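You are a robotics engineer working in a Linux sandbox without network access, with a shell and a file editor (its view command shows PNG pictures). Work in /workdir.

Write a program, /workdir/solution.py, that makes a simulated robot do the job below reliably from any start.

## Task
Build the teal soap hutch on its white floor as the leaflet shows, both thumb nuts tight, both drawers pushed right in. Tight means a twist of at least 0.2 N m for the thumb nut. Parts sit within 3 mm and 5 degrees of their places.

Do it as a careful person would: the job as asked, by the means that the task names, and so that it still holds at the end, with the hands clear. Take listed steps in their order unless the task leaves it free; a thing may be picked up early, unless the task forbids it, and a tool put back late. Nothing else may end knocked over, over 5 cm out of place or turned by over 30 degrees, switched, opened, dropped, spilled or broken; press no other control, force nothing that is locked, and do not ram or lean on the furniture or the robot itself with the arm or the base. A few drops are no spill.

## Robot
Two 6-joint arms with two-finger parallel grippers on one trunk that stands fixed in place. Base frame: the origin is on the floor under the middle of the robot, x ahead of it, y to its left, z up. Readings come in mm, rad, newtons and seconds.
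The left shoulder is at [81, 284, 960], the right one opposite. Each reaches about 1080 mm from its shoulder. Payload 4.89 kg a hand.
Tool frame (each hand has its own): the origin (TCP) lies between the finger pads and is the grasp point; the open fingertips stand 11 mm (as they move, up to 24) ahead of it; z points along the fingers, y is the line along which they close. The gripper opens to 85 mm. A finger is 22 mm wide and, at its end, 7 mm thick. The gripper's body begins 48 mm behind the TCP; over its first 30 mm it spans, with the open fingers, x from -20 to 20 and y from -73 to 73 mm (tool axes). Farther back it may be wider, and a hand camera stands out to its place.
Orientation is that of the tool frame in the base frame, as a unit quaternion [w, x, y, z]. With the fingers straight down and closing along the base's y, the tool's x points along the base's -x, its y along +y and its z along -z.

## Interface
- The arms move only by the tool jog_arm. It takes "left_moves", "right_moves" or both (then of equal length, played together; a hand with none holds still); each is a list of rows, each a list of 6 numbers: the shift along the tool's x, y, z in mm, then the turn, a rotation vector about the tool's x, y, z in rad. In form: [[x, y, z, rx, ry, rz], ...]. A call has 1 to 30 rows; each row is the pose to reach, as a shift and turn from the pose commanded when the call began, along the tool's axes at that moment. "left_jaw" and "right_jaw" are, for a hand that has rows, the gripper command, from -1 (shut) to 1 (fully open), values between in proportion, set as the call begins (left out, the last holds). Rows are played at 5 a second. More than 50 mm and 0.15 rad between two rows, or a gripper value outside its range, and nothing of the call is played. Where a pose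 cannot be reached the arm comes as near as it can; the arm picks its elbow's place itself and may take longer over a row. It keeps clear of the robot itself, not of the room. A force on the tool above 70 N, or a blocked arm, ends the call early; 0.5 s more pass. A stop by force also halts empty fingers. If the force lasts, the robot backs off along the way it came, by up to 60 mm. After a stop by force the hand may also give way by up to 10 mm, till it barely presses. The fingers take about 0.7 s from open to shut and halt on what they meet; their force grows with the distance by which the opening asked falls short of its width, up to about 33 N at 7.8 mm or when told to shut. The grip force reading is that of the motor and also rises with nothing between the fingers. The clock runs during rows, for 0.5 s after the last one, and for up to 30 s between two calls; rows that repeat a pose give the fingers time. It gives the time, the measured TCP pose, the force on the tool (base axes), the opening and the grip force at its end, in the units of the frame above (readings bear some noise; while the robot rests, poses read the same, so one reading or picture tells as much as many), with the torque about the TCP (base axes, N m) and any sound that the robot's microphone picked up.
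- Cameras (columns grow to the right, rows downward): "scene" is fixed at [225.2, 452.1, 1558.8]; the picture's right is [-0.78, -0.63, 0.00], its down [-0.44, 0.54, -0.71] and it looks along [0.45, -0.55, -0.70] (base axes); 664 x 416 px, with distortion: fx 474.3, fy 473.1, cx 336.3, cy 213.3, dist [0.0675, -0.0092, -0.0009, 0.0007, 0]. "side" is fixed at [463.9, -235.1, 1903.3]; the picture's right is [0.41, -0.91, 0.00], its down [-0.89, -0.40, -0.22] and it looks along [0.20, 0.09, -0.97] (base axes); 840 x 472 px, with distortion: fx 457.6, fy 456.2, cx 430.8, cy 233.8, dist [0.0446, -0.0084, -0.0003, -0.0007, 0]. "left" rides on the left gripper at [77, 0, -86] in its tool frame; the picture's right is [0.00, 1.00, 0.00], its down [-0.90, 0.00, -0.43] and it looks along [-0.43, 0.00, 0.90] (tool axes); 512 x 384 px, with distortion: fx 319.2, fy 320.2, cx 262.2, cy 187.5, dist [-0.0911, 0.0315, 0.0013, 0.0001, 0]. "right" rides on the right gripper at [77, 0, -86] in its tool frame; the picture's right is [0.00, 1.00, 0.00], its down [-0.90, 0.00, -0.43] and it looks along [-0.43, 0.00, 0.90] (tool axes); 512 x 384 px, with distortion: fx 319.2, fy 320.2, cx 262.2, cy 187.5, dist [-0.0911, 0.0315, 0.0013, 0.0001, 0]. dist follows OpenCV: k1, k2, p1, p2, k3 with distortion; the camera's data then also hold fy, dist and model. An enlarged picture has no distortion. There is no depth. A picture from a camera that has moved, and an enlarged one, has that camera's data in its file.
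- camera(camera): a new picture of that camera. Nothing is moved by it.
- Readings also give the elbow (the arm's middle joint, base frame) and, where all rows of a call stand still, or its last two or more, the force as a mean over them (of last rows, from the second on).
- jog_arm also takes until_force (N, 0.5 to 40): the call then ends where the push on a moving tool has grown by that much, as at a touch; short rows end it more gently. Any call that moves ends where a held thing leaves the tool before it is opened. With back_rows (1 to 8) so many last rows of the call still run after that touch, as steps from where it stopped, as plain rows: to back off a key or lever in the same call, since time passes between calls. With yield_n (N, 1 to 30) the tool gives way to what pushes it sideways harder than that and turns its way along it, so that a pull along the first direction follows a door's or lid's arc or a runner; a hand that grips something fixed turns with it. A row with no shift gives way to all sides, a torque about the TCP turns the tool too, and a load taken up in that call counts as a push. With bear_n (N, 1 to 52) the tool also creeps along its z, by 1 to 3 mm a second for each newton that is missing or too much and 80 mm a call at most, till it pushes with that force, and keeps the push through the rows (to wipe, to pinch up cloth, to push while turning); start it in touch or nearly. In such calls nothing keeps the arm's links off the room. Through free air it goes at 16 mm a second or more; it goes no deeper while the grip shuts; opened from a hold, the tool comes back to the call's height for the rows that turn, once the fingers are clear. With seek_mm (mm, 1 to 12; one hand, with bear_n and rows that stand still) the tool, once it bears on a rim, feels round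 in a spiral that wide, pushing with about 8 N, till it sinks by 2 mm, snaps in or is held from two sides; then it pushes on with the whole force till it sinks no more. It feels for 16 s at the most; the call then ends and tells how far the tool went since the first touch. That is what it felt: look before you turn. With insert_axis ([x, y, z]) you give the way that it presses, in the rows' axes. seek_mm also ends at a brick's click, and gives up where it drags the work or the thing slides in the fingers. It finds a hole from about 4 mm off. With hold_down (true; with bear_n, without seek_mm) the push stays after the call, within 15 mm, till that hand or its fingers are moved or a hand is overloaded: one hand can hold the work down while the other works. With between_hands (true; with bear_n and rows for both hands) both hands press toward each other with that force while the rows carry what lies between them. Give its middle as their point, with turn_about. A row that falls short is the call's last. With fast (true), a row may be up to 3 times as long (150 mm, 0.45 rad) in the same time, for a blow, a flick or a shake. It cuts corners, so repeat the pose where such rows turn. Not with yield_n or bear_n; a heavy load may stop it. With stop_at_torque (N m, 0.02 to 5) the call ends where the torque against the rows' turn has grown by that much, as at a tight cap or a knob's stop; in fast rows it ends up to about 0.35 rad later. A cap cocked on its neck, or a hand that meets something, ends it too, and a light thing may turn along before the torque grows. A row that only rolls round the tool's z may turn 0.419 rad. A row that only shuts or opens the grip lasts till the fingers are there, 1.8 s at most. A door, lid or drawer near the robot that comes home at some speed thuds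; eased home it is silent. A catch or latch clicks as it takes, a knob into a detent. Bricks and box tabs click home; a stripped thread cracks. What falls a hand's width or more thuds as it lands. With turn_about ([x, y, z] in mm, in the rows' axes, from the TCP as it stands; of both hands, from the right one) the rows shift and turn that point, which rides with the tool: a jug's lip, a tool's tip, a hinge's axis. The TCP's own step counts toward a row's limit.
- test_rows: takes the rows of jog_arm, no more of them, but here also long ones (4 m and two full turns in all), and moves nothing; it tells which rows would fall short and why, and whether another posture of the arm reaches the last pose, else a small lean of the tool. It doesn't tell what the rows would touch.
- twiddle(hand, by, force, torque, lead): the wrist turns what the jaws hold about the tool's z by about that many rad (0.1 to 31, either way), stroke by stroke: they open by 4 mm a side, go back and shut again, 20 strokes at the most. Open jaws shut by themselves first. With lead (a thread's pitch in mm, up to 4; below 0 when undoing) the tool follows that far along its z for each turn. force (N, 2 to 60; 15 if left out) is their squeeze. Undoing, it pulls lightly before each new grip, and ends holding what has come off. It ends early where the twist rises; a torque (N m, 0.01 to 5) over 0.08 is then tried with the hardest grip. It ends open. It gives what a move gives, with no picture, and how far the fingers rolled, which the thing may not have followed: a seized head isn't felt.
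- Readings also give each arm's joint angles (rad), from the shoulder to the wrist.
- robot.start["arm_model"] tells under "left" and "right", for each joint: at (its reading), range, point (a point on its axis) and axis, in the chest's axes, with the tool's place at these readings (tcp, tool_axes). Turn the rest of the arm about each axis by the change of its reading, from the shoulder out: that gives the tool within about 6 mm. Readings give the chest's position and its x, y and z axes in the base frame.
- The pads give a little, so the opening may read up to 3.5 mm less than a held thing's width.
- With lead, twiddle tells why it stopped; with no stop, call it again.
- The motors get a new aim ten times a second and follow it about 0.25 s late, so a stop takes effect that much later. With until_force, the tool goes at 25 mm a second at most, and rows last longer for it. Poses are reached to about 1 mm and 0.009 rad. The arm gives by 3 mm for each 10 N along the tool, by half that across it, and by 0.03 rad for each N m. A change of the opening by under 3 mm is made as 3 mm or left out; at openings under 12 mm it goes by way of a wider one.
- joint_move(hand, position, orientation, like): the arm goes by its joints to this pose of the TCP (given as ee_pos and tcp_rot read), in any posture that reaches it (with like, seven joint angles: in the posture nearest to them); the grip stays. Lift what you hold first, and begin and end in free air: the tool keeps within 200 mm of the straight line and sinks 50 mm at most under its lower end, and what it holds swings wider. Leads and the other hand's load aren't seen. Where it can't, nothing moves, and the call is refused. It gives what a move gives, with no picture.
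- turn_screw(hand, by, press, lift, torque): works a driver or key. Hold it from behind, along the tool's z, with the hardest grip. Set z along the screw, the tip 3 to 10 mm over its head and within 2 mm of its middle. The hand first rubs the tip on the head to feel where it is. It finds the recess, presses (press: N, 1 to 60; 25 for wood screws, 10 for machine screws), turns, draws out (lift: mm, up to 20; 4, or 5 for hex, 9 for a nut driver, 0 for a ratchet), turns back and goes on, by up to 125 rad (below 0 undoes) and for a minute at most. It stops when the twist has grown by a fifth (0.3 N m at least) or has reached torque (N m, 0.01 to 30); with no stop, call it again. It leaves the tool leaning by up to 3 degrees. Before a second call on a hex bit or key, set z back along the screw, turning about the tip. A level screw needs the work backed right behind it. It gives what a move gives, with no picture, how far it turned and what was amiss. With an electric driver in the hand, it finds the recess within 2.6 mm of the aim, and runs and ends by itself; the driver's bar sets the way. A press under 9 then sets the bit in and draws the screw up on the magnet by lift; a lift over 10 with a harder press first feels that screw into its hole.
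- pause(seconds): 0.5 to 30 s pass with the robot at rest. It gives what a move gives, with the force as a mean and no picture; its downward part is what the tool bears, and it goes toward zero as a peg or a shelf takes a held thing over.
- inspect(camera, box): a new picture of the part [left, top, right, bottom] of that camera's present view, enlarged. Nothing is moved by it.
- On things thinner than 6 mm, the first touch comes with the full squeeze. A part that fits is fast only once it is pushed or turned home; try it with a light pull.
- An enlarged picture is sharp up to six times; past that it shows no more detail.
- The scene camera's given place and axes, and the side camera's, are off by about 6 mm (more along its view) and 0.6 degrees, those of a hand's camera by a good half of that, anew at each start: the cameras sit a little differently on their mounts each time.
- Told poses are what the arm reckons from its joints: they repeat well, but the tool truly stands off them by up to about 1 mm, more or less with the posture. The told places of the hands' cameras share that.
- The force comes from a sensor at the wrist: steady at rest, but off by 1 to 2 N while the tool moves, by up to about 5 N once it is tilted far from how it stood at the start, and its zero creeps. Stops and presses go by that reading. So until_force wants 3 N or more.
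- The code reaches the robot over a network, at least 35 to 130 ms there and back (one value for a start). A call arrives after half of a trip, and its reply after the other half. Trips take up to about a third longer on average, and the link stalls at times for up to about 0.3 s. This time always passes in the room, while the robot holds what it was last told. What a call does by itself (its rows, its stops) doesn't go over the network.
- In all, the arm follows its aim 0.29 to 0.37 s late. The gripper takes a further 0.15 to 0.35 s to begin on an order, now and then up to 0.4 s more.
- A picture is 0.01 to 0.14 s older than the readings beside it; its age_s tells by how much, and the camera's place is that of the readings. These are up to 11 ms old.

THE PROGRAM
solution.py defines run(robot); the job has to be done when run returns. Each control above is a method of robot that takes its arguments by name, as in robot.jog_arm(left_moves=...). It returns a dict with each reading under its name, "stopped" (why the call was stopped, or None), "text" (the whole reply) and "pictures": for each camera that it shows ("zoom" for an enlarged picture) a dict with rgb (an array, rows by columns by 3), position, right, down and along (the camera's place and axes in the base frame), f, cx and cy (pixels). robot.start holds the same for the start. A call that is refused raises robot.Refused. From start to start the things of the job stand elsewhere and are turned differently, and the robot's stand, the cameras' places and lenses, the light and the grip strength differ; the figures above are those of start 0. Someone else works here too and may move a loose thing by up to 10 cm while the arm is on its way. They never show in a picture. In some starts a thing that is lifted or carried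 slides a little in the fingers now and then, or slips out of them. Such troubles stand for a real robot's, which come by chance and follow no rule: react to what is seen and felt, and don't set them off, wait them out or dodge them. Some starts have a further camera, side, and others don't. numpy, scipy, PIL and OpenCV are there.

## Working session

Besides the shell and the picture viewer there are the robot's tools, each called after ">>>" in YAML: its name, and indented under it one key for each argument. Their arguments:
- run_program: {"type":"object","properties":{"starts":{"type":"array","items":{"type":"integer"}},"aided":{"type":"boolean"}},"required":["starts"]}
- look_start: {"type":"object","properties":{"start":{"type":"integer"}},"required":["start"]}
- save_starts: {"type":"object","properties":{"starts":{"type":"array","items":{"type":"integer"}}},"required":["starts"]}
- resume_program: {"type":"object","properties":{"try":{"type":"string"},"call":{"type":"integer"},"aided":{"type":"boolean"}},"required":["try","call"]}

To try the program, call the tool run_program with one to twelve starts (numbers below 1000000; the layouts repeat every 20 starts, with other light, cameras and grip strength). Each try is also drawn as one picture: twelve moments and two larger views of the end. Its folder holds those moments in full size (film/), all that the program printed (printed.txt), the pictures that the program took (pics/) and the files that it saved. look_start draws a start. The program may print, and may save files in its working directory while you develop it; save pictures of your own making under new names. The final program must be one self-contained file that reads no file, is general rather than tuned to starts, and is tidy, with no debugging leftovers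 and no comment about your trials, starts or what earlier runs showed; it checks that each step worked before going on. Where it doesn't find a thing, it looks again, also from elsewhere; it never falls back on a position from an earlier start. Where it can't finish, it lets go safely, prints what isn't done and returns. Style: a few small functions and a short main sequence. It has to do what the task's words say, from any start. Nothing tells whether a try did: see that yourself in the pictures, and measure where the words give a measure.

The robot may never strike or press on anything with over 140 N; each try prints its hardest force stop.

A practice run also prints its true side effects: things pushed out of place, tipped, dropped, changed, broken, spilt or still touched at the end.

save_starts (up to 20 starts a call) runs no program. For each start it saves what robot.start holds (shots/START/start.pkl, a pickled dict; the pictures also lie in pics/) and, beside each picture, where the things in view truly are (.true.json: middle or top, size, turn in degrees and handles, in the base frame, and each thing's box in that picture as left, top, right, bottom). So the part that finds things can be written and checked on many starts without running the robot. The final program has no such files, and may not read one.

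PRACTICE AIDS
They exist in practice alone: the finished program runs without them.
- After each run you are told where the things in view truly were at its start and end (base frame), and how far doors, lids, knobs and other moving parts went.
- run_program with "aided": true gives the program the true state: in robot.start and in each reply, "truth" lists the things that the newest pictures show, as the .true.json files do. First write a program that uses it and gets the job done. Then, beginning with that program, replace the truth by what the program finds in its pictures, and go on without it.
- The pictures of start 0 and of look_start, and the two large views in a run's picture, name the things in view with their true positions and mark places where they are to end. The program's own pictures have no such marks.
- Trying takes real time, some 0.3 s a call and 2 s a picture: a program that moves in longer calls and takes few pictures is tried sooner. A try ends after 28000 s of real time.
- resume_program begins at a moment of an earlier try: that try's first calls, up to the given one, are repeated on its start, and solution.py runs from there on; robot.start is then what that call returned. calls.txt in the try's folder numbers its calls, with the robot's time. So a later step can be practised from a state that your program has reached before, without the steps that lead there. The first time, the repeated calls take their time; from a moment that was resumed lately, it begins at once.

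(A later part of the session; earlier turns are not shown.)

```bash
cd /workdir; cat src/e_find.py src/f_build.py
```

```text
# ---------------------------------------------------------------- finding the parts

LYING = np.array([4, 4, 0.3, 1e-4, 1e-4, 0.04])
FALLEN = np.array([5, 5, 5, 0.07, 0.07, 0.07])
SEEN = 0.4  # the likeness from which a thing counts as found
STILL_THERE = 0.28  # and that which will do where it is expected
OVERVIEWS = [(613, 12, ((330, -260), (30, -560))), (720, -4, ((430, -130), (170, -430))), (520, 20, ((230, -330), (-70, -630)))]


def overview(cell, number):
    """Takes pictures of the whole bench, from one of a few sets of places."""
    x, tilt, pairs = OVERVIEWS[number]
    for places in pairs:
        for arm, y in sorted(zip(cell.arms, places), key=lambda pair: -abs(pair[1])):
            arm.travel(shift(x, y, BENCH + 420) @ fingers_down(0, tilt), WIDE)
        for arm in cell.arms:
            cell.shots[arm].append(arm.snap())


def look_round(arm, thing, enlarged=False):
    """Pictures of a thing and what stands round it, from several sides."""
    pictures = []
    arm.other.park()
    for yaw, pitch, distance in ((0, 25, 260), (70, 50, 340), (0, 55, 420), (-70, 50, 340)):
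        arm.watch(placed(thing.pose, thing.corners), fingers_down(yaw, pitch)[:3, 2], distance)
        pictures.append(arm.snap(surroundings(thing, [thing.pose]) if enlarged else None))
    return pictures


def surroundings(thing, poses):
    """Points that a picture has to hold to show a thing in these poses with what is next to it."""
    rim = thing.corners + 15 * np.sign(thing.corners - thing.corners.mean(0))
    return np.vstack([placed(pose, rim) for pose in poses])


def clearance(cell, thing, pose):
    """How far the thing, in this pose, would be from the bench and all other things; below 0 it is inside one."""
    points = placed(pose, np.vstack([thing.dots, thing.boxes.mean(1)]))
    return min(points[:, 2].min() - BENCH, *(other.distance(points).min() for other in cell.others(thing) + cell.fences), np.inf)


def likeliest(cell, survey, thing, lies, count):
    """The poses, out of these ways to lie, at which the survey shows the thing best and it would rest on something."""
    low, high = cell.span[0] - (0, 50), cell.span[1] + (0, 50)
    poses = (pose for pose in survey.guesses(thing, lies) if (low < pose[:2, 3]).all() and (pose[:2, 3] < high).all())
    return list(itertools.islice((pose for pose in poses if -5 < clearance(cell, thing, pose) < 7), count))


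def best_first(options):
    return sorted(options, key=lambda option: -option[0])


def find(cell, thing, lies):
    """Finds a thing in the pictures so far, or else in further ones from elsewhere."""
    for number in (1, 2, None):
        survey = Survey(sum(cell.shots.values(), []), cell.things)
        options = best_first(likeness(survey.pictures, thing.at(pose), cell.things, LYING, wobble=(1.5, 0.004))
                             for pose in likeliest(cell, survey, thing, lies, 5))
        if options and options[0][0] > SEEN:
            thing.pose = options[0][1]
            return cell.things.append(thing)
        if number:
            overview(cell, number)
    raise Failure(f"the {thing.name} was not found")


def find_rack(cell, rack, lies, slots):
    """Finds a rack by its looks together with those of the parts in its slots."""
    loaded = Thing(rack.name, rack.solids + [solid for part, slot in slots.items() for solid in moved(slot, part.solids)])
    find(cell, loaded, lies)
    for thing, slot in {rack: SAME, **slots}.items():
        thing.pose = loaded.pose @ slot
    cell.things[-1:] = rack, *slots


def calibrate(cell, arm):
    """Finds how the camera sits on its hand, and with that more exactly where the things are."""
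    spreads = {thing: LYING / 3 for thing in cell.things}
    arm.mount = arm.mount @ fit(cell.shots[arm], [], spreads, wobble=(0.3, 0.0007), mount=(3, 0.006))[1]


def deal_out(parts):
    """Parts that are alike keep their order from right to left."""
    poses = sorted((part.pose for part in parts), key=lambda pose: pose[1, 3])
    for part, pose in zip(sorted(parts, key=lambda part: part.home.pose[1, 3]), poses):
        part.pose = pose


def find_all(cell, parts):
    """Finds the floor and all parts, the large ones first."""
    dowels, (right, left, back, board, bar, top), nuts, drawers = parts[:4], parts[4:10], parts[10:12], parts[12:]
    overview(cell, 0)
    find(cell, cell.floor, flat())
    cell.fences = [Thing("leaflet", [box("white", (200, 400), both(1400), (0, 280))], cell.floor.pose)]
    for arm in cell.arms:
        calibrate(cell, arm)
    for part in (top, board, *drawers):
        find(cell, part, part.lies)
    find_rack(cell, Thing("comb", comb_shape()), flat(5), {right: SAME, left: shift(0, 70), back: shift(5, 135.5) @ turn(Z, 90)})
    cell.unseen = []
    for arm, middle in zip(cell.arms, (right, cell.floor)):
        cell.shots[arm] += look_round(arm, middle)
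        for _ in range(2):
            calibrate(cell, arm)
    for part in nuts:
        find(cell, part, part.lies)
    find_rack(cell, Thing("rests", rests_shape()), flat(29, 3, 180), {bar: SAME})
    find_rack(cell, Thing("dowel strip", strip_shape()), flat(5, span=180), {part: shift(0, y) for part, y in zip(dowels, PEGS)})
    for alike in (dowels, nuts, drawers):
        deal_out(alike)
    settle(cell, parts)


def settle(cell, parts):
    points = np.vstack([thing.points()[:, :2] for thing in cell.things])
    cell.span = points.min(0) - 15, points.max(0)
    for part in parts:
        part.home = part.home._replace(pose=cell.floor.pose @ part.home.pose)


# ---------------------------------------------------------------- finding a part again

def refit(cell, pictures, part, pose, wobble):
    """Fits a part that may lie aslant. An upright pose is a little likelier, one in the air or inside things much less so."""
    for spread in (FALLEN, FALLEN / 2):
        score, pose = likeness(pictures, part.at(pose), cell.others(part), spread, wobble=wobble)
    pose = max((pose @ alike for alike in part.alike), key=lambda pose: round(pose[2, 2], 1))
    return score + 0.03 * pose[2, 2] - 0.05 * max(abs(clearance(cell, part, pose) - 2) - 4, 0), pose


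def suspects(cell, part, last):
    """Poses at which a lost part may lie, each with how well it fits there; the best come first."""
    survey = Survey(sum(cell.shots.values(), []), cell.others(part))
    poses = [last, part.home.pose, *likeliest(cell, survey, part, part.lies, 4)]
    if part.falls:
        poses += likeliest(cell, survey, part, part.falls, 14)
    else:
        bounds = (*cell.span[0] - 50, BENCH), (*cell.span[1] + 50, BENCH + 250)
        poses += tumbled(survey.pictures, part, cell.others(part) + cell.fences, bounds)[:12]
    return best_first(refit(cell, survey.pictures, part, pose, (1.5, 0.004)) for pose in poses)


def nearest_arm(cell, thing):
    return min(cell.arms, key=lambda arm: np.linalg.norm(arm.shoulder[:3, 3] - thing.pose[:3, 3]))


def search(cell, part):
    """Finds a part that has been moved or has fallen, and makes sure of it from close by."""
    cell.shots, last = {arm: [] for arm in cell.arms}, part.pose
    for number in range(len(OVERVIEWS)):
        overview(cell, number)
        if number == 1:
            arm = nearest_arm(cell, part.at(last))
            cell.shots[arm] += look_round(arm, part.at(shift(*last[:2, 3], BENCH)))
        for _, part.pose in [option for option in suspects(cell, part, last)[:2] if option[0] > STILL_THERE]:
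            score, part.pose = refit(cell, look_round(nearest_arm(cell, part), part, True), part, part.pose, (0.7, 0.001))
            if score > SEEN + 0.05:
                return
    raise Failure(f"the {part.name} was not found again")


# ---------------------------------------------------------------- taking a part

def glance(cell, arm, part):
    """Measures with one picture where the part lies; tells whether it is still there."""
    spread = np.sqrt(np.square([[2, 2, 0.3], [0.005, 0.005, 0.02]]) @ part.pose[:3, :3] ** 2).ravel()
    score, pose = likeness([arm.snap(part.points())], part, cell.others(part), spread, wobble=(0.1, 0.0003))
    if score > STILL_THERE:
        part.pose = pose
    return score > STILL_THERE


def grasp(arm, grip):
    """Shuts the fingers; tells whether the part is between them."""
    arm.jaws(0)
    return abs(arm.opening - grip.width + 1) < 3.5


def take(cell, plan, part):
    arm, grip = plan.arm, plan.take @ plan.grip.pose
    arm.other.park()
    arm.travel(part.pose @ grip @ shift(z=-STAND_OFF), wider(plan.grip))
    if not glance(cell, arm, part):
        raise Trouble(f"the {part.name} is not where it was")
    arm.slide(part.pose @ grip @ shift(z=-48))
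    arm.slide(part.pose @ grip, 5, until_force=8)
    if not grasp(arm, plan.grip):
        arm.jaws(wider(plan.grip))
        raise Trouble(f"the fingers missed the {part.name}")
    part.pose = part.pose @ plan.take
    arm.load, arm.grip = part, inv(part.pose) @ arm.pose
    for pose in [move @ arm.aim for move in way_out(part)]:
        arm.slide(pose, 10)


# ---------------------------------------------------------------- putting a part in

SNUG = np.array([1.5, 1.5, 1.5, 0.006, 0.006, 0.006])
NUDGES = [(0, 0), (0, 0), (0, 1), (0, -1), (1, 0), (-1, 0)]
PITCH = 1.0
TIGHT = 0.3  # N m; the 0.2 that are asked for, and a margin for the sensor's noise


def observe(plan, part, along):
    """Takes the other hand's camera to the front or the side of the goal, whichever looks more nearly along a line."""
    arm, way = plan.arm, plan.way
    sight = max((X, -arm.other.side * Y), key=lambda sight: abs(sight @ along))
    arm.other.watch(surroundings(part, [part.pose, plan.goal.pose]), sight - 0.6 * Z,
                    keep_off=[pose @ arm.grip for pose in way.held + way.after])


def measure(cell, plan, part, guesses, thorough=False):
    """Measures the part against the things that take it; tells whether it was seen.

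    Guesses are poses with their spreads, the likeliest first. Both cameras take a picture;
    to be thorough the free one takes another from a right angle.
    """
    points, free = surroundings(part, [pose for pose, _ in guesses]), plan.arm.other
    pictures = [plan.arm.snap(points), free.snap(points)]
    if thorough:
        observe(plan, part, pictures[1].pose[:3, 0])
        pictures.append(free.snap(points))
    fit(pictures, cell.things, {}, cell.hutch, wobble=(2, 0.003))
    mates, options = [thing for thing in cell.hutch if thing.name in plan.goal.mates], []
    for pose, spread in guesses:
        score, pose = likeness(pictures, part.at(pose), cell.others(part), spread, mates, wobble=(0.7, 0.001))
        options.append((score - 0.05 * bool(options), pose))
        if options[0][0] > 0.85:
            break
    score, part.pose = max(options, key=lambda option: option[0])
    return score > STILL_THERE


def measure_grip(cell, plan, thorough=False):
    """Finds how the load sits in the fingers: as before, or slid along the pads. Gives by how much that changed."""
    arm, part = plan.arm, plan.arm.load
    across, before = np.abs(arm.grip[:3, 1]), part.pose
    slid = np.r_[5 - 3.5 * across, 0.005 + 0.06 * across]
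    measure(cell, plan, part, [(before, SNUG), *((shift(z=-fall) @ before, slid) for fall in (3, 15))], thorough)
    arm.grip = inv(part.pose) @ arm.pose
    return offset(part, before)


def line_up(cell, plan):
    """Holds the load right at the start of its way in; gives that way."""
    arm = plan.arm
    measure_grip(cell, plan)
    point = placed(arm.grip @ inv(plan.grip.pose), plan.grip.point)
    way = best_way(cell, arm, arm.load, plan.grip._replace(pose=arm.grip, point=point), plan.goal, [plan.way.turn])
    for _ in range(3):
        arm.slide(way.held[0] @ arm.grip, 8)
        if measure_grip(cell, plan, thorough=True) < 3:
            break
    return way


def follow(arm, poses):
    """Leads the load gently through the poses; tells whether it got to the last, and gives the way back."""
    back = []
    for pose in poses:
        back.insert(0, arm.aim)
        stride = np.clip(apart(arm.load.pose, pose)[0] / 10, 1.2, 5)
        if arm.slide(pose @ arm.grip, stride, until_force=7) and offset(arm.load, pose) > 2.5:
            return False, back
    return True, back


def put_in(cell, plan, part):
    arm = plan.arm
    arm.travel(READY @ plan.way.held[0] @ arm.grip)
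    observe(plan, part, arm.pose[:3, 1])
    for nudge in NUDGES:
        way = line_up(cell, plan)
        arrived, back = follow(arm, [shift(*nudge) @ pose for pose in way.held])
        if arrived and plan.goal.finish(cell, plan, way):
            return
        for pose in [*back, READY @ back[-1]]:
            arm.slide(pose, 8)
    raise Trouble(f"the {part.name} does not go in")


# ---------------------------------------------------------------- the last touch for each kind of part

def release(plan, depth=14):
    """Lowers the load till it rests on something, and opens the fingers."""
    plan.arm.slide(shift(z=-depth) @ plan.arm.aim, 1.2, until_force=4)
    plan.arm.load = None
    plan.arm.jaws(wider(plan.grip))


def draw_back(arm):
    arm.slide(arm.aim @ shift(z=-40), 5, until_force=5)


def check(cell, plan, part):
    """Draws the hand back and measures where the part has ended, once more if that seems off its goal."""
    draw_back(plan.arm)
    for thorough in (False, True):
        seen = measure(cell, plan, part, [(plan.goal.pose, SNUG), (part.pose, 4 * SNUG)], thorough)
        if seen and offset(part, plan.goal.pose) < SEATED:
            break
    if not seen:
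        raise Trouble(f"the {part.name} is not where it was put")
    return True


def set_down(cell, plan, way):
    part = plan.arm.load
    release(plan)
    return check(cell, plan, part)


def stand_up(cell, plan, way):
    """Once both its corners are seen in the grooves, pushes the leaning panel upright, so that it slides down."""
    arm, part, home = plan.arm, plan.arm.load, plan.goal.pose
    upright = [pose @ arm.grip for pose in way.after]
    measure_grip(cell, plan)
    feet = placed(inv(home) @ part.pose, part.corners)[:, 2].reshape(2, 2, 2).min((0, 2))
    print("  feet", feet - CHEEK_HEIGHT)
    if feet.max() > CHEEK_HEIGHT - 1.6:
        return False
    leaning, arm.load = arm.aim, None
    arm.jaws(wider(plan.grip) - 4)
    arm.slide(upright[0], 4, opening=LOOSE)
    arm.slide(upright[1], 3, until_force=5)
    measure(cell, plan, part, [(home, SNUG), (home @ shift(z=CHEEK_HEIGHT), 4 * SNUG)])
    if offset(part, home) < 50:
        return check(cell, plan, part)
    arm.slide(leaning, 3, until_force=5)
    if not grasp(arm, plan.grip):
        raise Trouble("the back panel is stuck in its grooves")
    arm.load, part.pose = part, arm.pose @ inv(arm.grip)
    return False


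def felt_twist(arm, centre):
    """The twist that the wrist feels about the upright line through the centre."""
    lever = (arm.pose[:3, 3] - centre) / 1000
    return arm.read("ft_torque")[2] + np.cross(lever, arm.read("ft_force"))[2]


def wind(plan, stroke):
    """Turns the gripped nut by one stroke and lets go; gives the twist that it took at the end."""
    arm, centre = plan.arm, plan.goal.pose[:3, 3]
    slack = felt_twist(arm, centre)
    if arm.play(stroke, stop_at_torque=0.3):
        for _ in range(8):
            if felt_twist(arm, centre) - slack < 0.45:
                arm.play([turn_at(centre, Z, -2.5) @ arm.aim] * 3)
    held = felt_twist(arm, centre)
    arm.jaws(wider(plan.grip))
    print("  twist", round(held - felt_twist(arm, centre), 2))
    return held - felt_twist(arm, centre)


def screw_on(cell, plan, way):
    """Turns the nut down stroke by stroke, slowly once it nears the roof, till it is tight."""
    arm, part = plan.arm, plan.arm.load
    arm.slide(shift(z=-6) @ arm.aim, 1, until_force=4)
    measure_grip(cell, plan)
    height = part.pose[2, 3] - plan.goal.pose[2, 3]
    if height > 8.2:
        return False
    span, arm.load = apart(way.after[0], way.after[-1])[1], None
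    stroke = [way.after[0] @ turn(Z, -angle) @ arm.grip for angle in np.linspace(0, span, 31)]
    for sunk in np.arange(0, 14, PITCH * span / 360):
        if not grasp(arm, plan.grip):
            arm.jaws(wider(plan.grip))
            raise (Trouble if sunk < 1 else Failure)("the fingers missed the thumb nut")
        lift = shift(z=0 if sunk else height - 1)
        if wind(plan, [lift @ pose for pose in (stroke[2::2] if sunk < height - 1.5 else stroke[1:])]) > TIGHT:
            part.pose = plan.goal.pose
            draw_back(arm)
            return True
        here = min(range(len(stroke)), key=lambda k: apart(stroke[k], arm.aim)[1])
        arm.play([*stroke[here:0:-2], stroke[0]])
        arm.sync()
    raise Failure("the thumb nut does not get tight")


def push_home(cell, plan, way):
    """Lets the drawer go, half way in, and eases it home with the fingertips, one on each side of its knob."""
    arm, part, options = plan.arm, plan.arm.load, []
    release(plan)
    draw_back(arm)
    for grip in pinches([(-80, 0, 24)], 0, 26, range(30, 71, 10)):
        near = [shift(-18) @ part.pose @ grip.pose, shift(-8) @ plan.goal.pose @ grip.pose]
        options.append((strain(arm, near, near, wider(grip), cell.obstacles(part)) + 99 * (near[0][0, 2] < 0), near, grip))
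    _, near, grip = min(options, key=lambda option: option[0])
    arm.travel(near[0] @ shift(z=-20), wider(grip))
    arm.slide(near[0], 10)
    arm.slide(near[1], 3, until_force=8)
    part.pose = plan.goal.pose
    for _ in range(3):
        touched = arm.slide(shift(16) @ arm.aim, 0.6, until_force=4)
        gap = part.distance(gripper(round(arm.opening)).at(arm.pose).points()).min()
        print("  gap", gap)
        if touched and gap < 1.5:
            draw_back(arm)
            return True
    raise Failure("the drawer does not go right in")


# ---------------------------------------------------------------- the job

def handle(cell, part, next_plan):
    """Moves the part by one plan after another, starting afresh from wherever a mishap leaves it."""
    plan = origin = None
    for _ in range(8):
        plan = way_back(cell, plan, part, origin) if plan and plan.arm.load else next_plan(cell, part)
        if plan is None:
            return
        try:
            if not plan.arm.load:
                origin = part.pose @ plan.take
                take(cell, plan, part)
            put_in(cell, plan, part)
        except Trouble as trouble:
            print(f"Trying again: {trouble}.")
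            if not plan.arm.load:
                draw_back(plan.arm)
                search(cell, part)
    raise Failure(f"the {part.name} does not get to its place")


def stand_clear(arm):
    """Sets down what the hand may still hold, and takes the arm out of the way."""
    with contextlib.suppress(Failure):
        if arm.load:
            part, arm.load = arm.load, None
            arm.slide(shift(z=BENCH - 5 - part.points()[:, 2].min()) @ arm.aim, 3, until_force=4)
            arm.jaws(min(arm.opening + 14, WIDE))
            draw_back(arm)
        arm.park()


def run(robot):
    cell = Cell(robot)
    parts = [*map(dowel, HOLES), cheek("right cheek", -1), cheek("left cheek", 1), panel(), shelf(), rod(), roof(),
             nut(-1), nut(1), drawer(1), drawer(-1)]
    try:
        find_all(cell, parts)
        handle(cell, parts[9], functools.partial(way_aside, built=parts[:9]))
        for part in parts:
            handle(cell, part, way_home)
            part.pose = part.home.pose
            cell.hutch.append(part)
    except Failure as failure:
        print(f"Stopped: {failure}. Not done:", ", ".join(part.name for part in parts if part not in cell.hutch))
    for arm in cell.arms:
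        stand_clear(arm)
```

```bash
cd /workdir; cat src/zdev.py; cat tmp/mock.py; cat tmp/lc.sh tmp/lg.sh
```

```text
# ================= dev harness
import pickle, base64, time, traceback, os
np.set_printoptions(precision=1, suppress=True, linewidth=200)
DEG = np.array([1, 1, 1, 57.3, 57.3, 57.3])
def fmt(v, n=1): return "[" + " ".join(f"{x:.{n}f}" for x in np.ravel(v)) + "]"
class Counted:
    def __init__(s, robot, n=0): s.robot, s.n, s.start, s.Refused, s.truth, s.last = robot, n, robot.start, robot.Refused, [], None
    def __getattr__(s, name):
        def f(**kw):
            s.n += 1; r = getattr(s.robot, name)(**kw); s.truth = r.get("truth", s.truth)
            if name == "inspect": s.last = r["pictures"]["zoom"]["rgb"]
            return r
        return f
R = None; EVENTS = []; DUMP = True
_call = Arm.call
def call_logged(self, control, **o):
    try: st = _call(self, control, **o)
    except Trouble as e:
        print(f"  #{R.n} LOST {e} at {fmt(self.pose[:3, 3])} ", [l for l in self.cell.reading['text'].split("\n") if "heard" in l]); EVENTS.append(f"LOST#{R.n}"); raise
    rows = o.get(self.name + "_moves", [[0] * 6])
    ex = {k: (np.round(v, 2).tolist()) for k, v in o.items() if not k.endswith("_moves") and k != "hand"}
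    extra = [l for l in self.cell.reading["text"].split("\n") if not any(l.startswith(w) for w in ("stopped", "t:", "left_", "right_", "chest", "truth", "left joints", "right joints"))]
    print(f"  #{R.n} t{self.cell.reading['t']:.0f} {self.name[0]} n{len(rows)} {fmt(np.array(rows[-1]) * DEG)} {ex or ''} -> {fmt(self.pose[:3, 3])} F{fmt(self.read('ft_force'))} T{fmt(self.read('ft_torque'), 2)} o{self.opening:.1f} g{float(self.read('gripper_force')):.0f} {(st or '')[:22] + (st or '')[28:75]} {' '.join(extra).replace('approached as far as the arm can', '')[:200]}")
    return st
Arm.call = call_logged
_snap = Arm.snap
def snap_logged(self, points=None):
    p = _snap(self, points); p.rgb, p.n = R.last, R.n
    if DUMP: pickle.dump(dict(png=cv2.imencode(".jpg", p.rgb, [1, 97])[1], f=p.f, centre=p.centre, pose=p.pose, hands=[(a.opening, a.pose) for a in self.cell.arms], things=[(t.name, t.pose, t in self.cell.hutch) for t in self.cell.things], truth=R.truth), open(f"snap{R.n:04d}.pkl", "wb"))
    return p
Arm.snap = snap_logged
def overlay(p, things, scene, k=1):
    im = p.rgb[:, :, ::-1].copy(); r = render(p, things + [t for t in scene if t not in things])
    for t in things:
        pts, px, ac, st, ap = outline(p, t, r)
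        if not len(pts): continue
        o, w = nearest_peaks(contrast(p, px, ac, st, 4), np.zeros(len(px)), 0.8)
        for q, ww in zip(px, w):
            u, v = np.round(q).astype(int); im[v, u] = (0, 255, 0) if ww > 0.2 else (0, 0, 255)
    return im[::-1, ::-1]
_fit = fit; FITS = {}
def fit(pictures, scene, spreads, anchors=(), *a, **kw):
    before = {t: t.pose for t in spreads}; pb = [p.pose for p in pictures]
    out = _fit(pictures, scene, spreads, anchors, *a, **kw)
    if len(pictures) <= 3:
        print(f"  fit#{R.n}", *[f"{t.name} {out[0][t]:.2f} moved{fmt(step_between(before[t], t.pose) * DEG)}" for t in spreads], "cams", *[fmt(np.array(apart(a, p.pose)), 2) for a, p in zip(pb, pictures)])
        FITS[R.n] = max(FITS.get(R.n, 0), sum(out[0][t] for t in spreads))
        if spreads and FITS[R.n] == sum(out[0][t] for t in spreads): cv2.imwrite(f"fit{R.n:04d}.jpg", np.hstack([overlay(p, [*spreads, *anchors], scene) for p in pictures]), [1, 92])
    return out
_choose = choose
def choose(cell, part, *a):
    t0 = time.time(); pl = _choose(cell, part, *a)
    if len(a) < 2: print(f" plan {part.name}:", pl and f"{pl.arm.name} cost {pl.cost:.1f} pt {fmt(pl.grip.point, 0)} tilt {np.degrees(np.arccos(-pl.grip.pose[2, 2])):.0f} lean {np.degrees(np.arccos(min(1, pl.way.held[0][2, 2]))):.0f}", f"{time.time() - t0:.1f}s")
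    return pl
_best_first = best_first
def best_first(options):
    c = _best_first(options)
    print(" cands", *[f"{s:.2f}@{fmt(p[:3, 3], 0)}{np.degrees(np.arctan2(p[1, 0], p[0, 0])):.0f}/{np.degrees(np.arccos(min(1, p[2, 2]))):.0f}" for s, p in c[:4]])
    return c
_refit = refit
def refit(cell, pictures, part, pose, wobble):
    r = _refit(cell, pictures, part, pose, wobble)
    if wobble[0] < 1:
        print(f"  close look {r[0]:.2f}", fmt(step_between(SAME, r[1]) * DEG)); cv2.imwrite(f"fit{R.n:04d}.jpg", np.hstack([overlay(p, [part.at(r[1])], cell.others(part)) for p in pictures]), [1, 92])
    return r
def all_parts():
    return [*[dowel(h) for h in HOLES], cheek("right cheek", -1), cheek("left cheek", 1), panel(), shelf(), rod(), roof(), nut(-1), nut(1), drawer(1), drawer(-1)]
def save_state(cell, parts, k):
    st = dict(span=cell.span, n=R.n, k=k, poses=[p.pose for p in parts], floor=cell.floor.pose, racks={t.name: t.pose for t in cell.things}, fences=[(t.name, t.boxes, t.pose) for t in cell.fences],
              arms=[(a.mount, a.camera, a.lens.f, a.lens.centre) for a in cell.arms])
    open(f"state{k}.json", "w").write(__import__("json").dumps(base64.b64encode(pickle.dumps(st)).decode()))
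def load_state(robot, st):
    blank = dict(f=320, cx=256, cy=192, rgb=np.zeros((384, 512, 3)), position=[0, 0, 0], right=X, down=Y, along=Z)
    robot.start = dict(robot.start, pictures=dict(left=blank, right=blank)); cell = Cell(robot); parts = all_parts()
    for a, v in zip(cell.arms, st["arms"]): a.mount, a.camera, a.lens.f, a.lens.centre = v
    for p, P in zip(parts, st["poses"]): p.pose = P
    cell.floor.pose = st["floor"]; cell.things = [cell.floor, *(Thing(n, f(), st["racks"][n]) for n, f in (("dowel strip", strip_shape), ("comb", comb_shape), ("rests", rests_shape))), *parts]; cell.hutch += parts[:st["k"]]
    cell.fences = [Thing(n, [box("wood", *b.T) for b in bs], P) for n, bs, P in st["fences"]]
    cell.unseen = []; settle(cell, parts); cell.span = st.get("span", cell.span)
    return cell, parts
_follow = follow
def follow(arm, poses):
    r = _follow(arm, poses)
    if not r[0]: EVENTS.append(f"jam {arm.load.name[:7]}#{R.n}")
    return r
_likeness = likeness
def likeness(pictures, *a, **k):
    r = _likeness(pictures, *a, **k)
    if len(pictures) <= 3: print(f"     like {r[0]:.2f}")
    return r
TN = {"dowel": "hutch dowel", "shelf": "divided shelf", "rod": "gallery rod", "roof": "hutch roof", "drawer": "token drawer", "floor": "hutch floor"}
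def true_of(t, pose=None):
    c = placed(t.pose if pose is None else pose, [0, 0, 14.75] if t.name == "floor" else t.corners.mean(0)); L = [q for q in (R.truth or []) if q["name"] == TN.get(t.name, t.name)]
    q = min(L, key=lambda q: np.linalg.norm(c - q["centre"]), default=None)
    return (np.full(3, np.nan), None) if q is None else (c - q["centre"], q)
_measure = measure
def measure(cell, plan, part, *a, **k):
    r = _measure(cell, plan, part, *a, **k); e, q = true_of(part); m = [true_of(t)[0] for t in cell.hutch if t.name in plan.goal.mates]
    m = [x for x in m if np.isfinite(x).all()]
    if q: print(f"  meas#{R.n} {part.name} {'held' if plan.arm.load else 'free'} err {fmt(e)} rel {fmt(e - np.mean(m, 0)) if m else ''} tilt {q['tilt']} yaw {q['yaw']} vs goal {fmt(step_between(plan.goal.pose, part.pose) * DEG)}")
    return r
_search = search
def search(cell, part):
    EVENTS.append(f"search {part.name[:7]}#{R.n}")
    try: return _search(cell, part)
    finally: print("  truth", [(q["centre"], q["yaw"], q["tilt"]) for q in R.truth or [] if q["name"] == TN.get(part.name, part.name)], "mine", fmt(placed(part.pose, part.corners.mean(0))))
def run(robot):
    global R
    st = pickle.loads(base64.b64decode(STATE)) if STATE else None
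    R = Counted(robot, st["n"] if st else 0); summary = []; t0 = time.time()
    try:
        if st: cell, parts = load_state(R, st)
        else:
            cell = Cell(R); parts = all_parts(); find_all(cell, parts)
            print(f"floor {fmt(step_between(SAME, cell.floor.pose) * DEG)} mounts " + " ".join(fmt(step_between(SAME, a.mount) * DEG) for a in cell.arms))
            print("== -1 room"); handle(cell, parts[9], functools.partial(way_aside, built=parts[:9]))
        for k in range(st["k"] if st else 0, UPTO):
            save_state(cell, parts, k); n0 = R.n; print(f"== {k} {parts[k].name} from call {R.n}")
            handle(cell, parts[k], way_home)
            summary.append(f"{k}#{n0}:{offset(parts[k], parts[k].home.pose):.1f}")
            parts[k].pose = parts[k].home.pose; cell.hutch.append(parts[k])
        save_state(cell, parts, UPTO)
        summary.append(f"end #{R.n}")
    except Exception as e:
        summary.append(f"FAILED #{R.n} " + "".join(traceback.format_exception(e)[-2:])[-260:])
    for arm in cell.arms: stand_clear(arm)
    print((" " * 60 + "\n") * 0 + " " * 60 * PAD + "\n" + " ".join(summary), "|", ", ".join(EVENTS), f"real {time.time() - t0:.0f}s")
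"""mock.py LAYOUT [drop=part:mode,...] : runs solution.py on a kinematic stand-in (no physics) to catch code errors"""
import sys,os,importlib.util
sys.path.insert(0,'/workdir/tmp')
from feas import *
class Mock:
    class Refused(Exception): pass
    def __init__(s,layout,hooks=None):
        s.c,s.parts=nominal(layout); s.start=dict(s.c.reading); s.t=0; [setattr(p,'faces',[(a,b,'pale',d) for a,b,_,d in p.faces]) for p in s.parts[:4]]; LAB['pale']=(75,10,28); s.hooks=hooks or (lambda m,e,*a:None)
        s.pose={a.name:a.pose for a in s.c.arms}; s.open={a.name:85.0 for a in s.c.arms}; s.held={}; s.turns={}; s.tight=False
    def reply(s,stopped=None):
        r=dict(t=s.t,stopped=stopped,text=stopped or '')
        for h,P in s.pose.items():
            r.update({h+'_ee_pos':P[:3,3].tolist(),h+'_tcp_rot':np.roll(Rotation.from_matrix(P[:3,:3]).as_quat(),1).tolist(),h+'_opening':s.open[h],h+'_gripper_force':0,h+'_ft_force':[0,0,0],h+'_ft_torque':[0,0,0.5*(h in s.held and s.turns.get(s.held[h][0],0)>3 and s.tight)]})
        return r
    def pause(s,seconds): return s.reply()
    def jog_arm(s,**o):
        h='left' if 'left_moves' in o else 'right'; rows=o[h+'_moves']; assert 1<=len(rows)<=30; s.t+=len(rows)/5+.5; P0=s.pose[h]; stopped=None
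        prev=SAME
        for r in rows:
            d=step_between(prev,twist(r)); prev=twist(r)
            if np.linalg.norm(d[:3])>50 or np.linalg.norm(d[3:])>.15: raise s.Refused(f'row too long {d}')
        if h+'_jaw' in o:
            s.tight=False
            want=(o[h+'_jaw']+1)*42.5
            if want<1 and h not in s.held:
                s.open[h]=0
                for p in s.parts:
                    g=np.array([(x,y,z) for x in (-9,0,9) for y in np.arange(-42,42.1,.25) for z in (5,12,19)]); ins=p.distance(placed(P0,g))<0
                    if ins.any() and abs(g[ins,1]).min()<2:
                        ys=np.unique(g[ins,1]); run=np.split(ys,np.flatnonzero(np.diff(ys)>.3)+1); run=min(run,key=lambda r:abs(r).min())
                        w={'dowel':8,'thumb nut':27,'rod':9.5}.get(p.name,np.ptp(run)); s.open[h]=w-1; s.held[h]=(p,inv(P0)@p.pose); s.hooks(s,'grasp',h,p)
            elif want>=1:
                s.open[h]=want
                if h in s.held:
                    p,_=s.held.pop(h); d=apart(p.pose,p.home.pose)[0]
                    homes=[q.home.pose for q in s.parts if q.name==p.name]; home=min(homes,key=lambda H:apart(p.pose,H)[0]); d=apart(p.pose,home)[0]
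                    if d<18 or (p.name=='back panel' and p.pose[2,3]>900 and 0): p.pose=home
        if 'stop_at_torque' in o and h in s.held:
            p=s.held[h][0]; s.turns[p]=s.turns.get(p,0)+1
            if s.turns[p]>3: s.tight=True; rows=rows[:8]; stopped='stopped in row 8: the torque grew'
        for r in rows:
            if h in s.held and 'until_force' in o:
                p,G=s.held[h]; Q=P0@twist(r)@G; H=min([q.home.pose for q in s.parts if q.name==p.name],key=lambda H:apart(Q,H)[0])
                if Q[2,3]<p.pose[2,3] and ((apart(Q,H)[0]<80 and Q[2,3]<H[2,3]-.5+7*(p.name=='thumb nut')) or p.at(Q).points()[:,2].min()<739.5): stopped='the force on the tool changed'; break
            s.pose[h]=P0@twist(r)
            if h in s.held:
                s.held[h][0].pose=s.pose[h]@s.held[h][1]
                if s.hooks(s,'carry',h,s.held[h][0]): s.held.pop(h); s.open[h]=0; stopped='the held thing left the tool'; break
            else:
                for p in s.parts:
                    if p.name=='back panel' and p.pose[2,3]>900 and 'until_force' in o and np.linalg.norm(r[3:])>.2: p.pose=p.home.pose
                    if p.name=='drawer' and 'until_force' in o and abs(p.pose[2,3]-758)<8 and apart(p.pose,p.home.pose)[0]<70:
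                        tip=placed(s.pose[h],[0,0,24]); 
                        if abs(tip[1]-p.pose[1,3])<10 and tip[2]<800 and tip[0]>p.pose[0,3]-80: p.pose=shift(min(tip[0]+80,p.home.pose[0,3]),*p.home.pose[1:3,3])
                        if apart(p.pose,p.home.pose)[0]<.1 and o['until_force']==4 and p.distance(gripper(round(s.open[h])).at(s.pose[h]).points()).min()<0: stopped='the force on the tool changed'
                if stopped: break
        s.hooks(s,'moved',h)
        return s.reply(stopped)
    def inspect(s,camera,box):
        a=[a for a in s.c.arms if a.name==camera][0]; k=min(512/(box[2]-box[0]),384/(box[3]-box[1])); P=s.pose[camera]@a.camera
        w,h=512,384; box=[(box[0]+box[2])/2-256/k,(box[1]+box[3])/2-192/k]
        d=dict(f=a.lens.f*k,cx=(a.lens.centre[0]-box[0]+.5)*k-.5,cy=(a.lens.centre[1]-box[1]+.5)*k-.5,position=P[:3,3],right=P[:3,0],down=P[:3,1],along=P[:3,2],rgb=np.zeros((h,w,3)))
        p=Picture(dict(d,f=2*d['f'],cx=2*d['cx']+.5,cy=2*d['cy']+.5,rgb=np.zeros((2*h,2*w,3))),SAME); p.hands=[gripper(round(s.open[n])).at(s.pose[n]) for n in s.pose]
        _,look,col=render(p,s.c.things); col=col*(0.75+0.5*((look%997)/997))[...,None].astype(np.float32)
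        d['rgb']=(cv2.resize(cv2.cvtColor(col,cv2.COLOR_Lab2RGB),(w,h),interpolation=cv2.INTER_AREA)*255).clip(0,255).astype(np.uint8)
        return dict(pictures=dict(zoom=d))
def go(layout,hooks=None):
    os.makedirs(f'/workdir/tmp/mk{layout}',exist_ok=True); os.chdir(f'/workdir/tmp/mk{layout}')
    spec=importlib.util.spec_from_file_location('sol','/workdir/solution.py'); m=importlib.util.module_from_spec(spec); spec.loader.exec_module(m)
    r=Mock(layout,hooks); m.run(r); print('TRUE',[round(float(min(offset(p,q.home.pose) for q in r.parts if q.name==p.name)),1) for p in r.parts])
if __name__=='__main__': go(int(sys.argv[1]))
#!/bin/bash
# compact log
W=400 /workdir/tmp/lg.sh "$@" | grep -v "  like\|fit#" | sed -E 's/ t[0-9]+ ([lr]) n([0-9]+) \[[^]]*\]/ \1\2/; s/until_force/uf/; s/stop_at_torque/st/; s/stopped in row ([0-9]+) \([a-z]*\): the (force on the tool|torque).*/STOP\1/; s/ g[0-9]+ / /; s/ vs goal//; s/^ *//; s/ +$//; s/thumb nut/nut/' | cut -c1-${W:-150}
#!/bin/bash
# lg.sh run from [to] [pattern]: log between steps
awk -v a="$2" -v b="${3:-$2}" '/^== /{on=($2>=a && $2<=b)} on' /workdir/runs/$1/printed.txt | grep -E "${4:-.}" | grep -v '^ *$' | sed "s/-0\.0\([] ]\)/0\1/g; s/\([[ ]\)0\.0\([] ]\)/\10\2/g; s/ 0\.0\([] ]\)/ 0\1/g; s/'//g; s/left_//g; s/right_//g" | cut -c1-${W:-175}
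```

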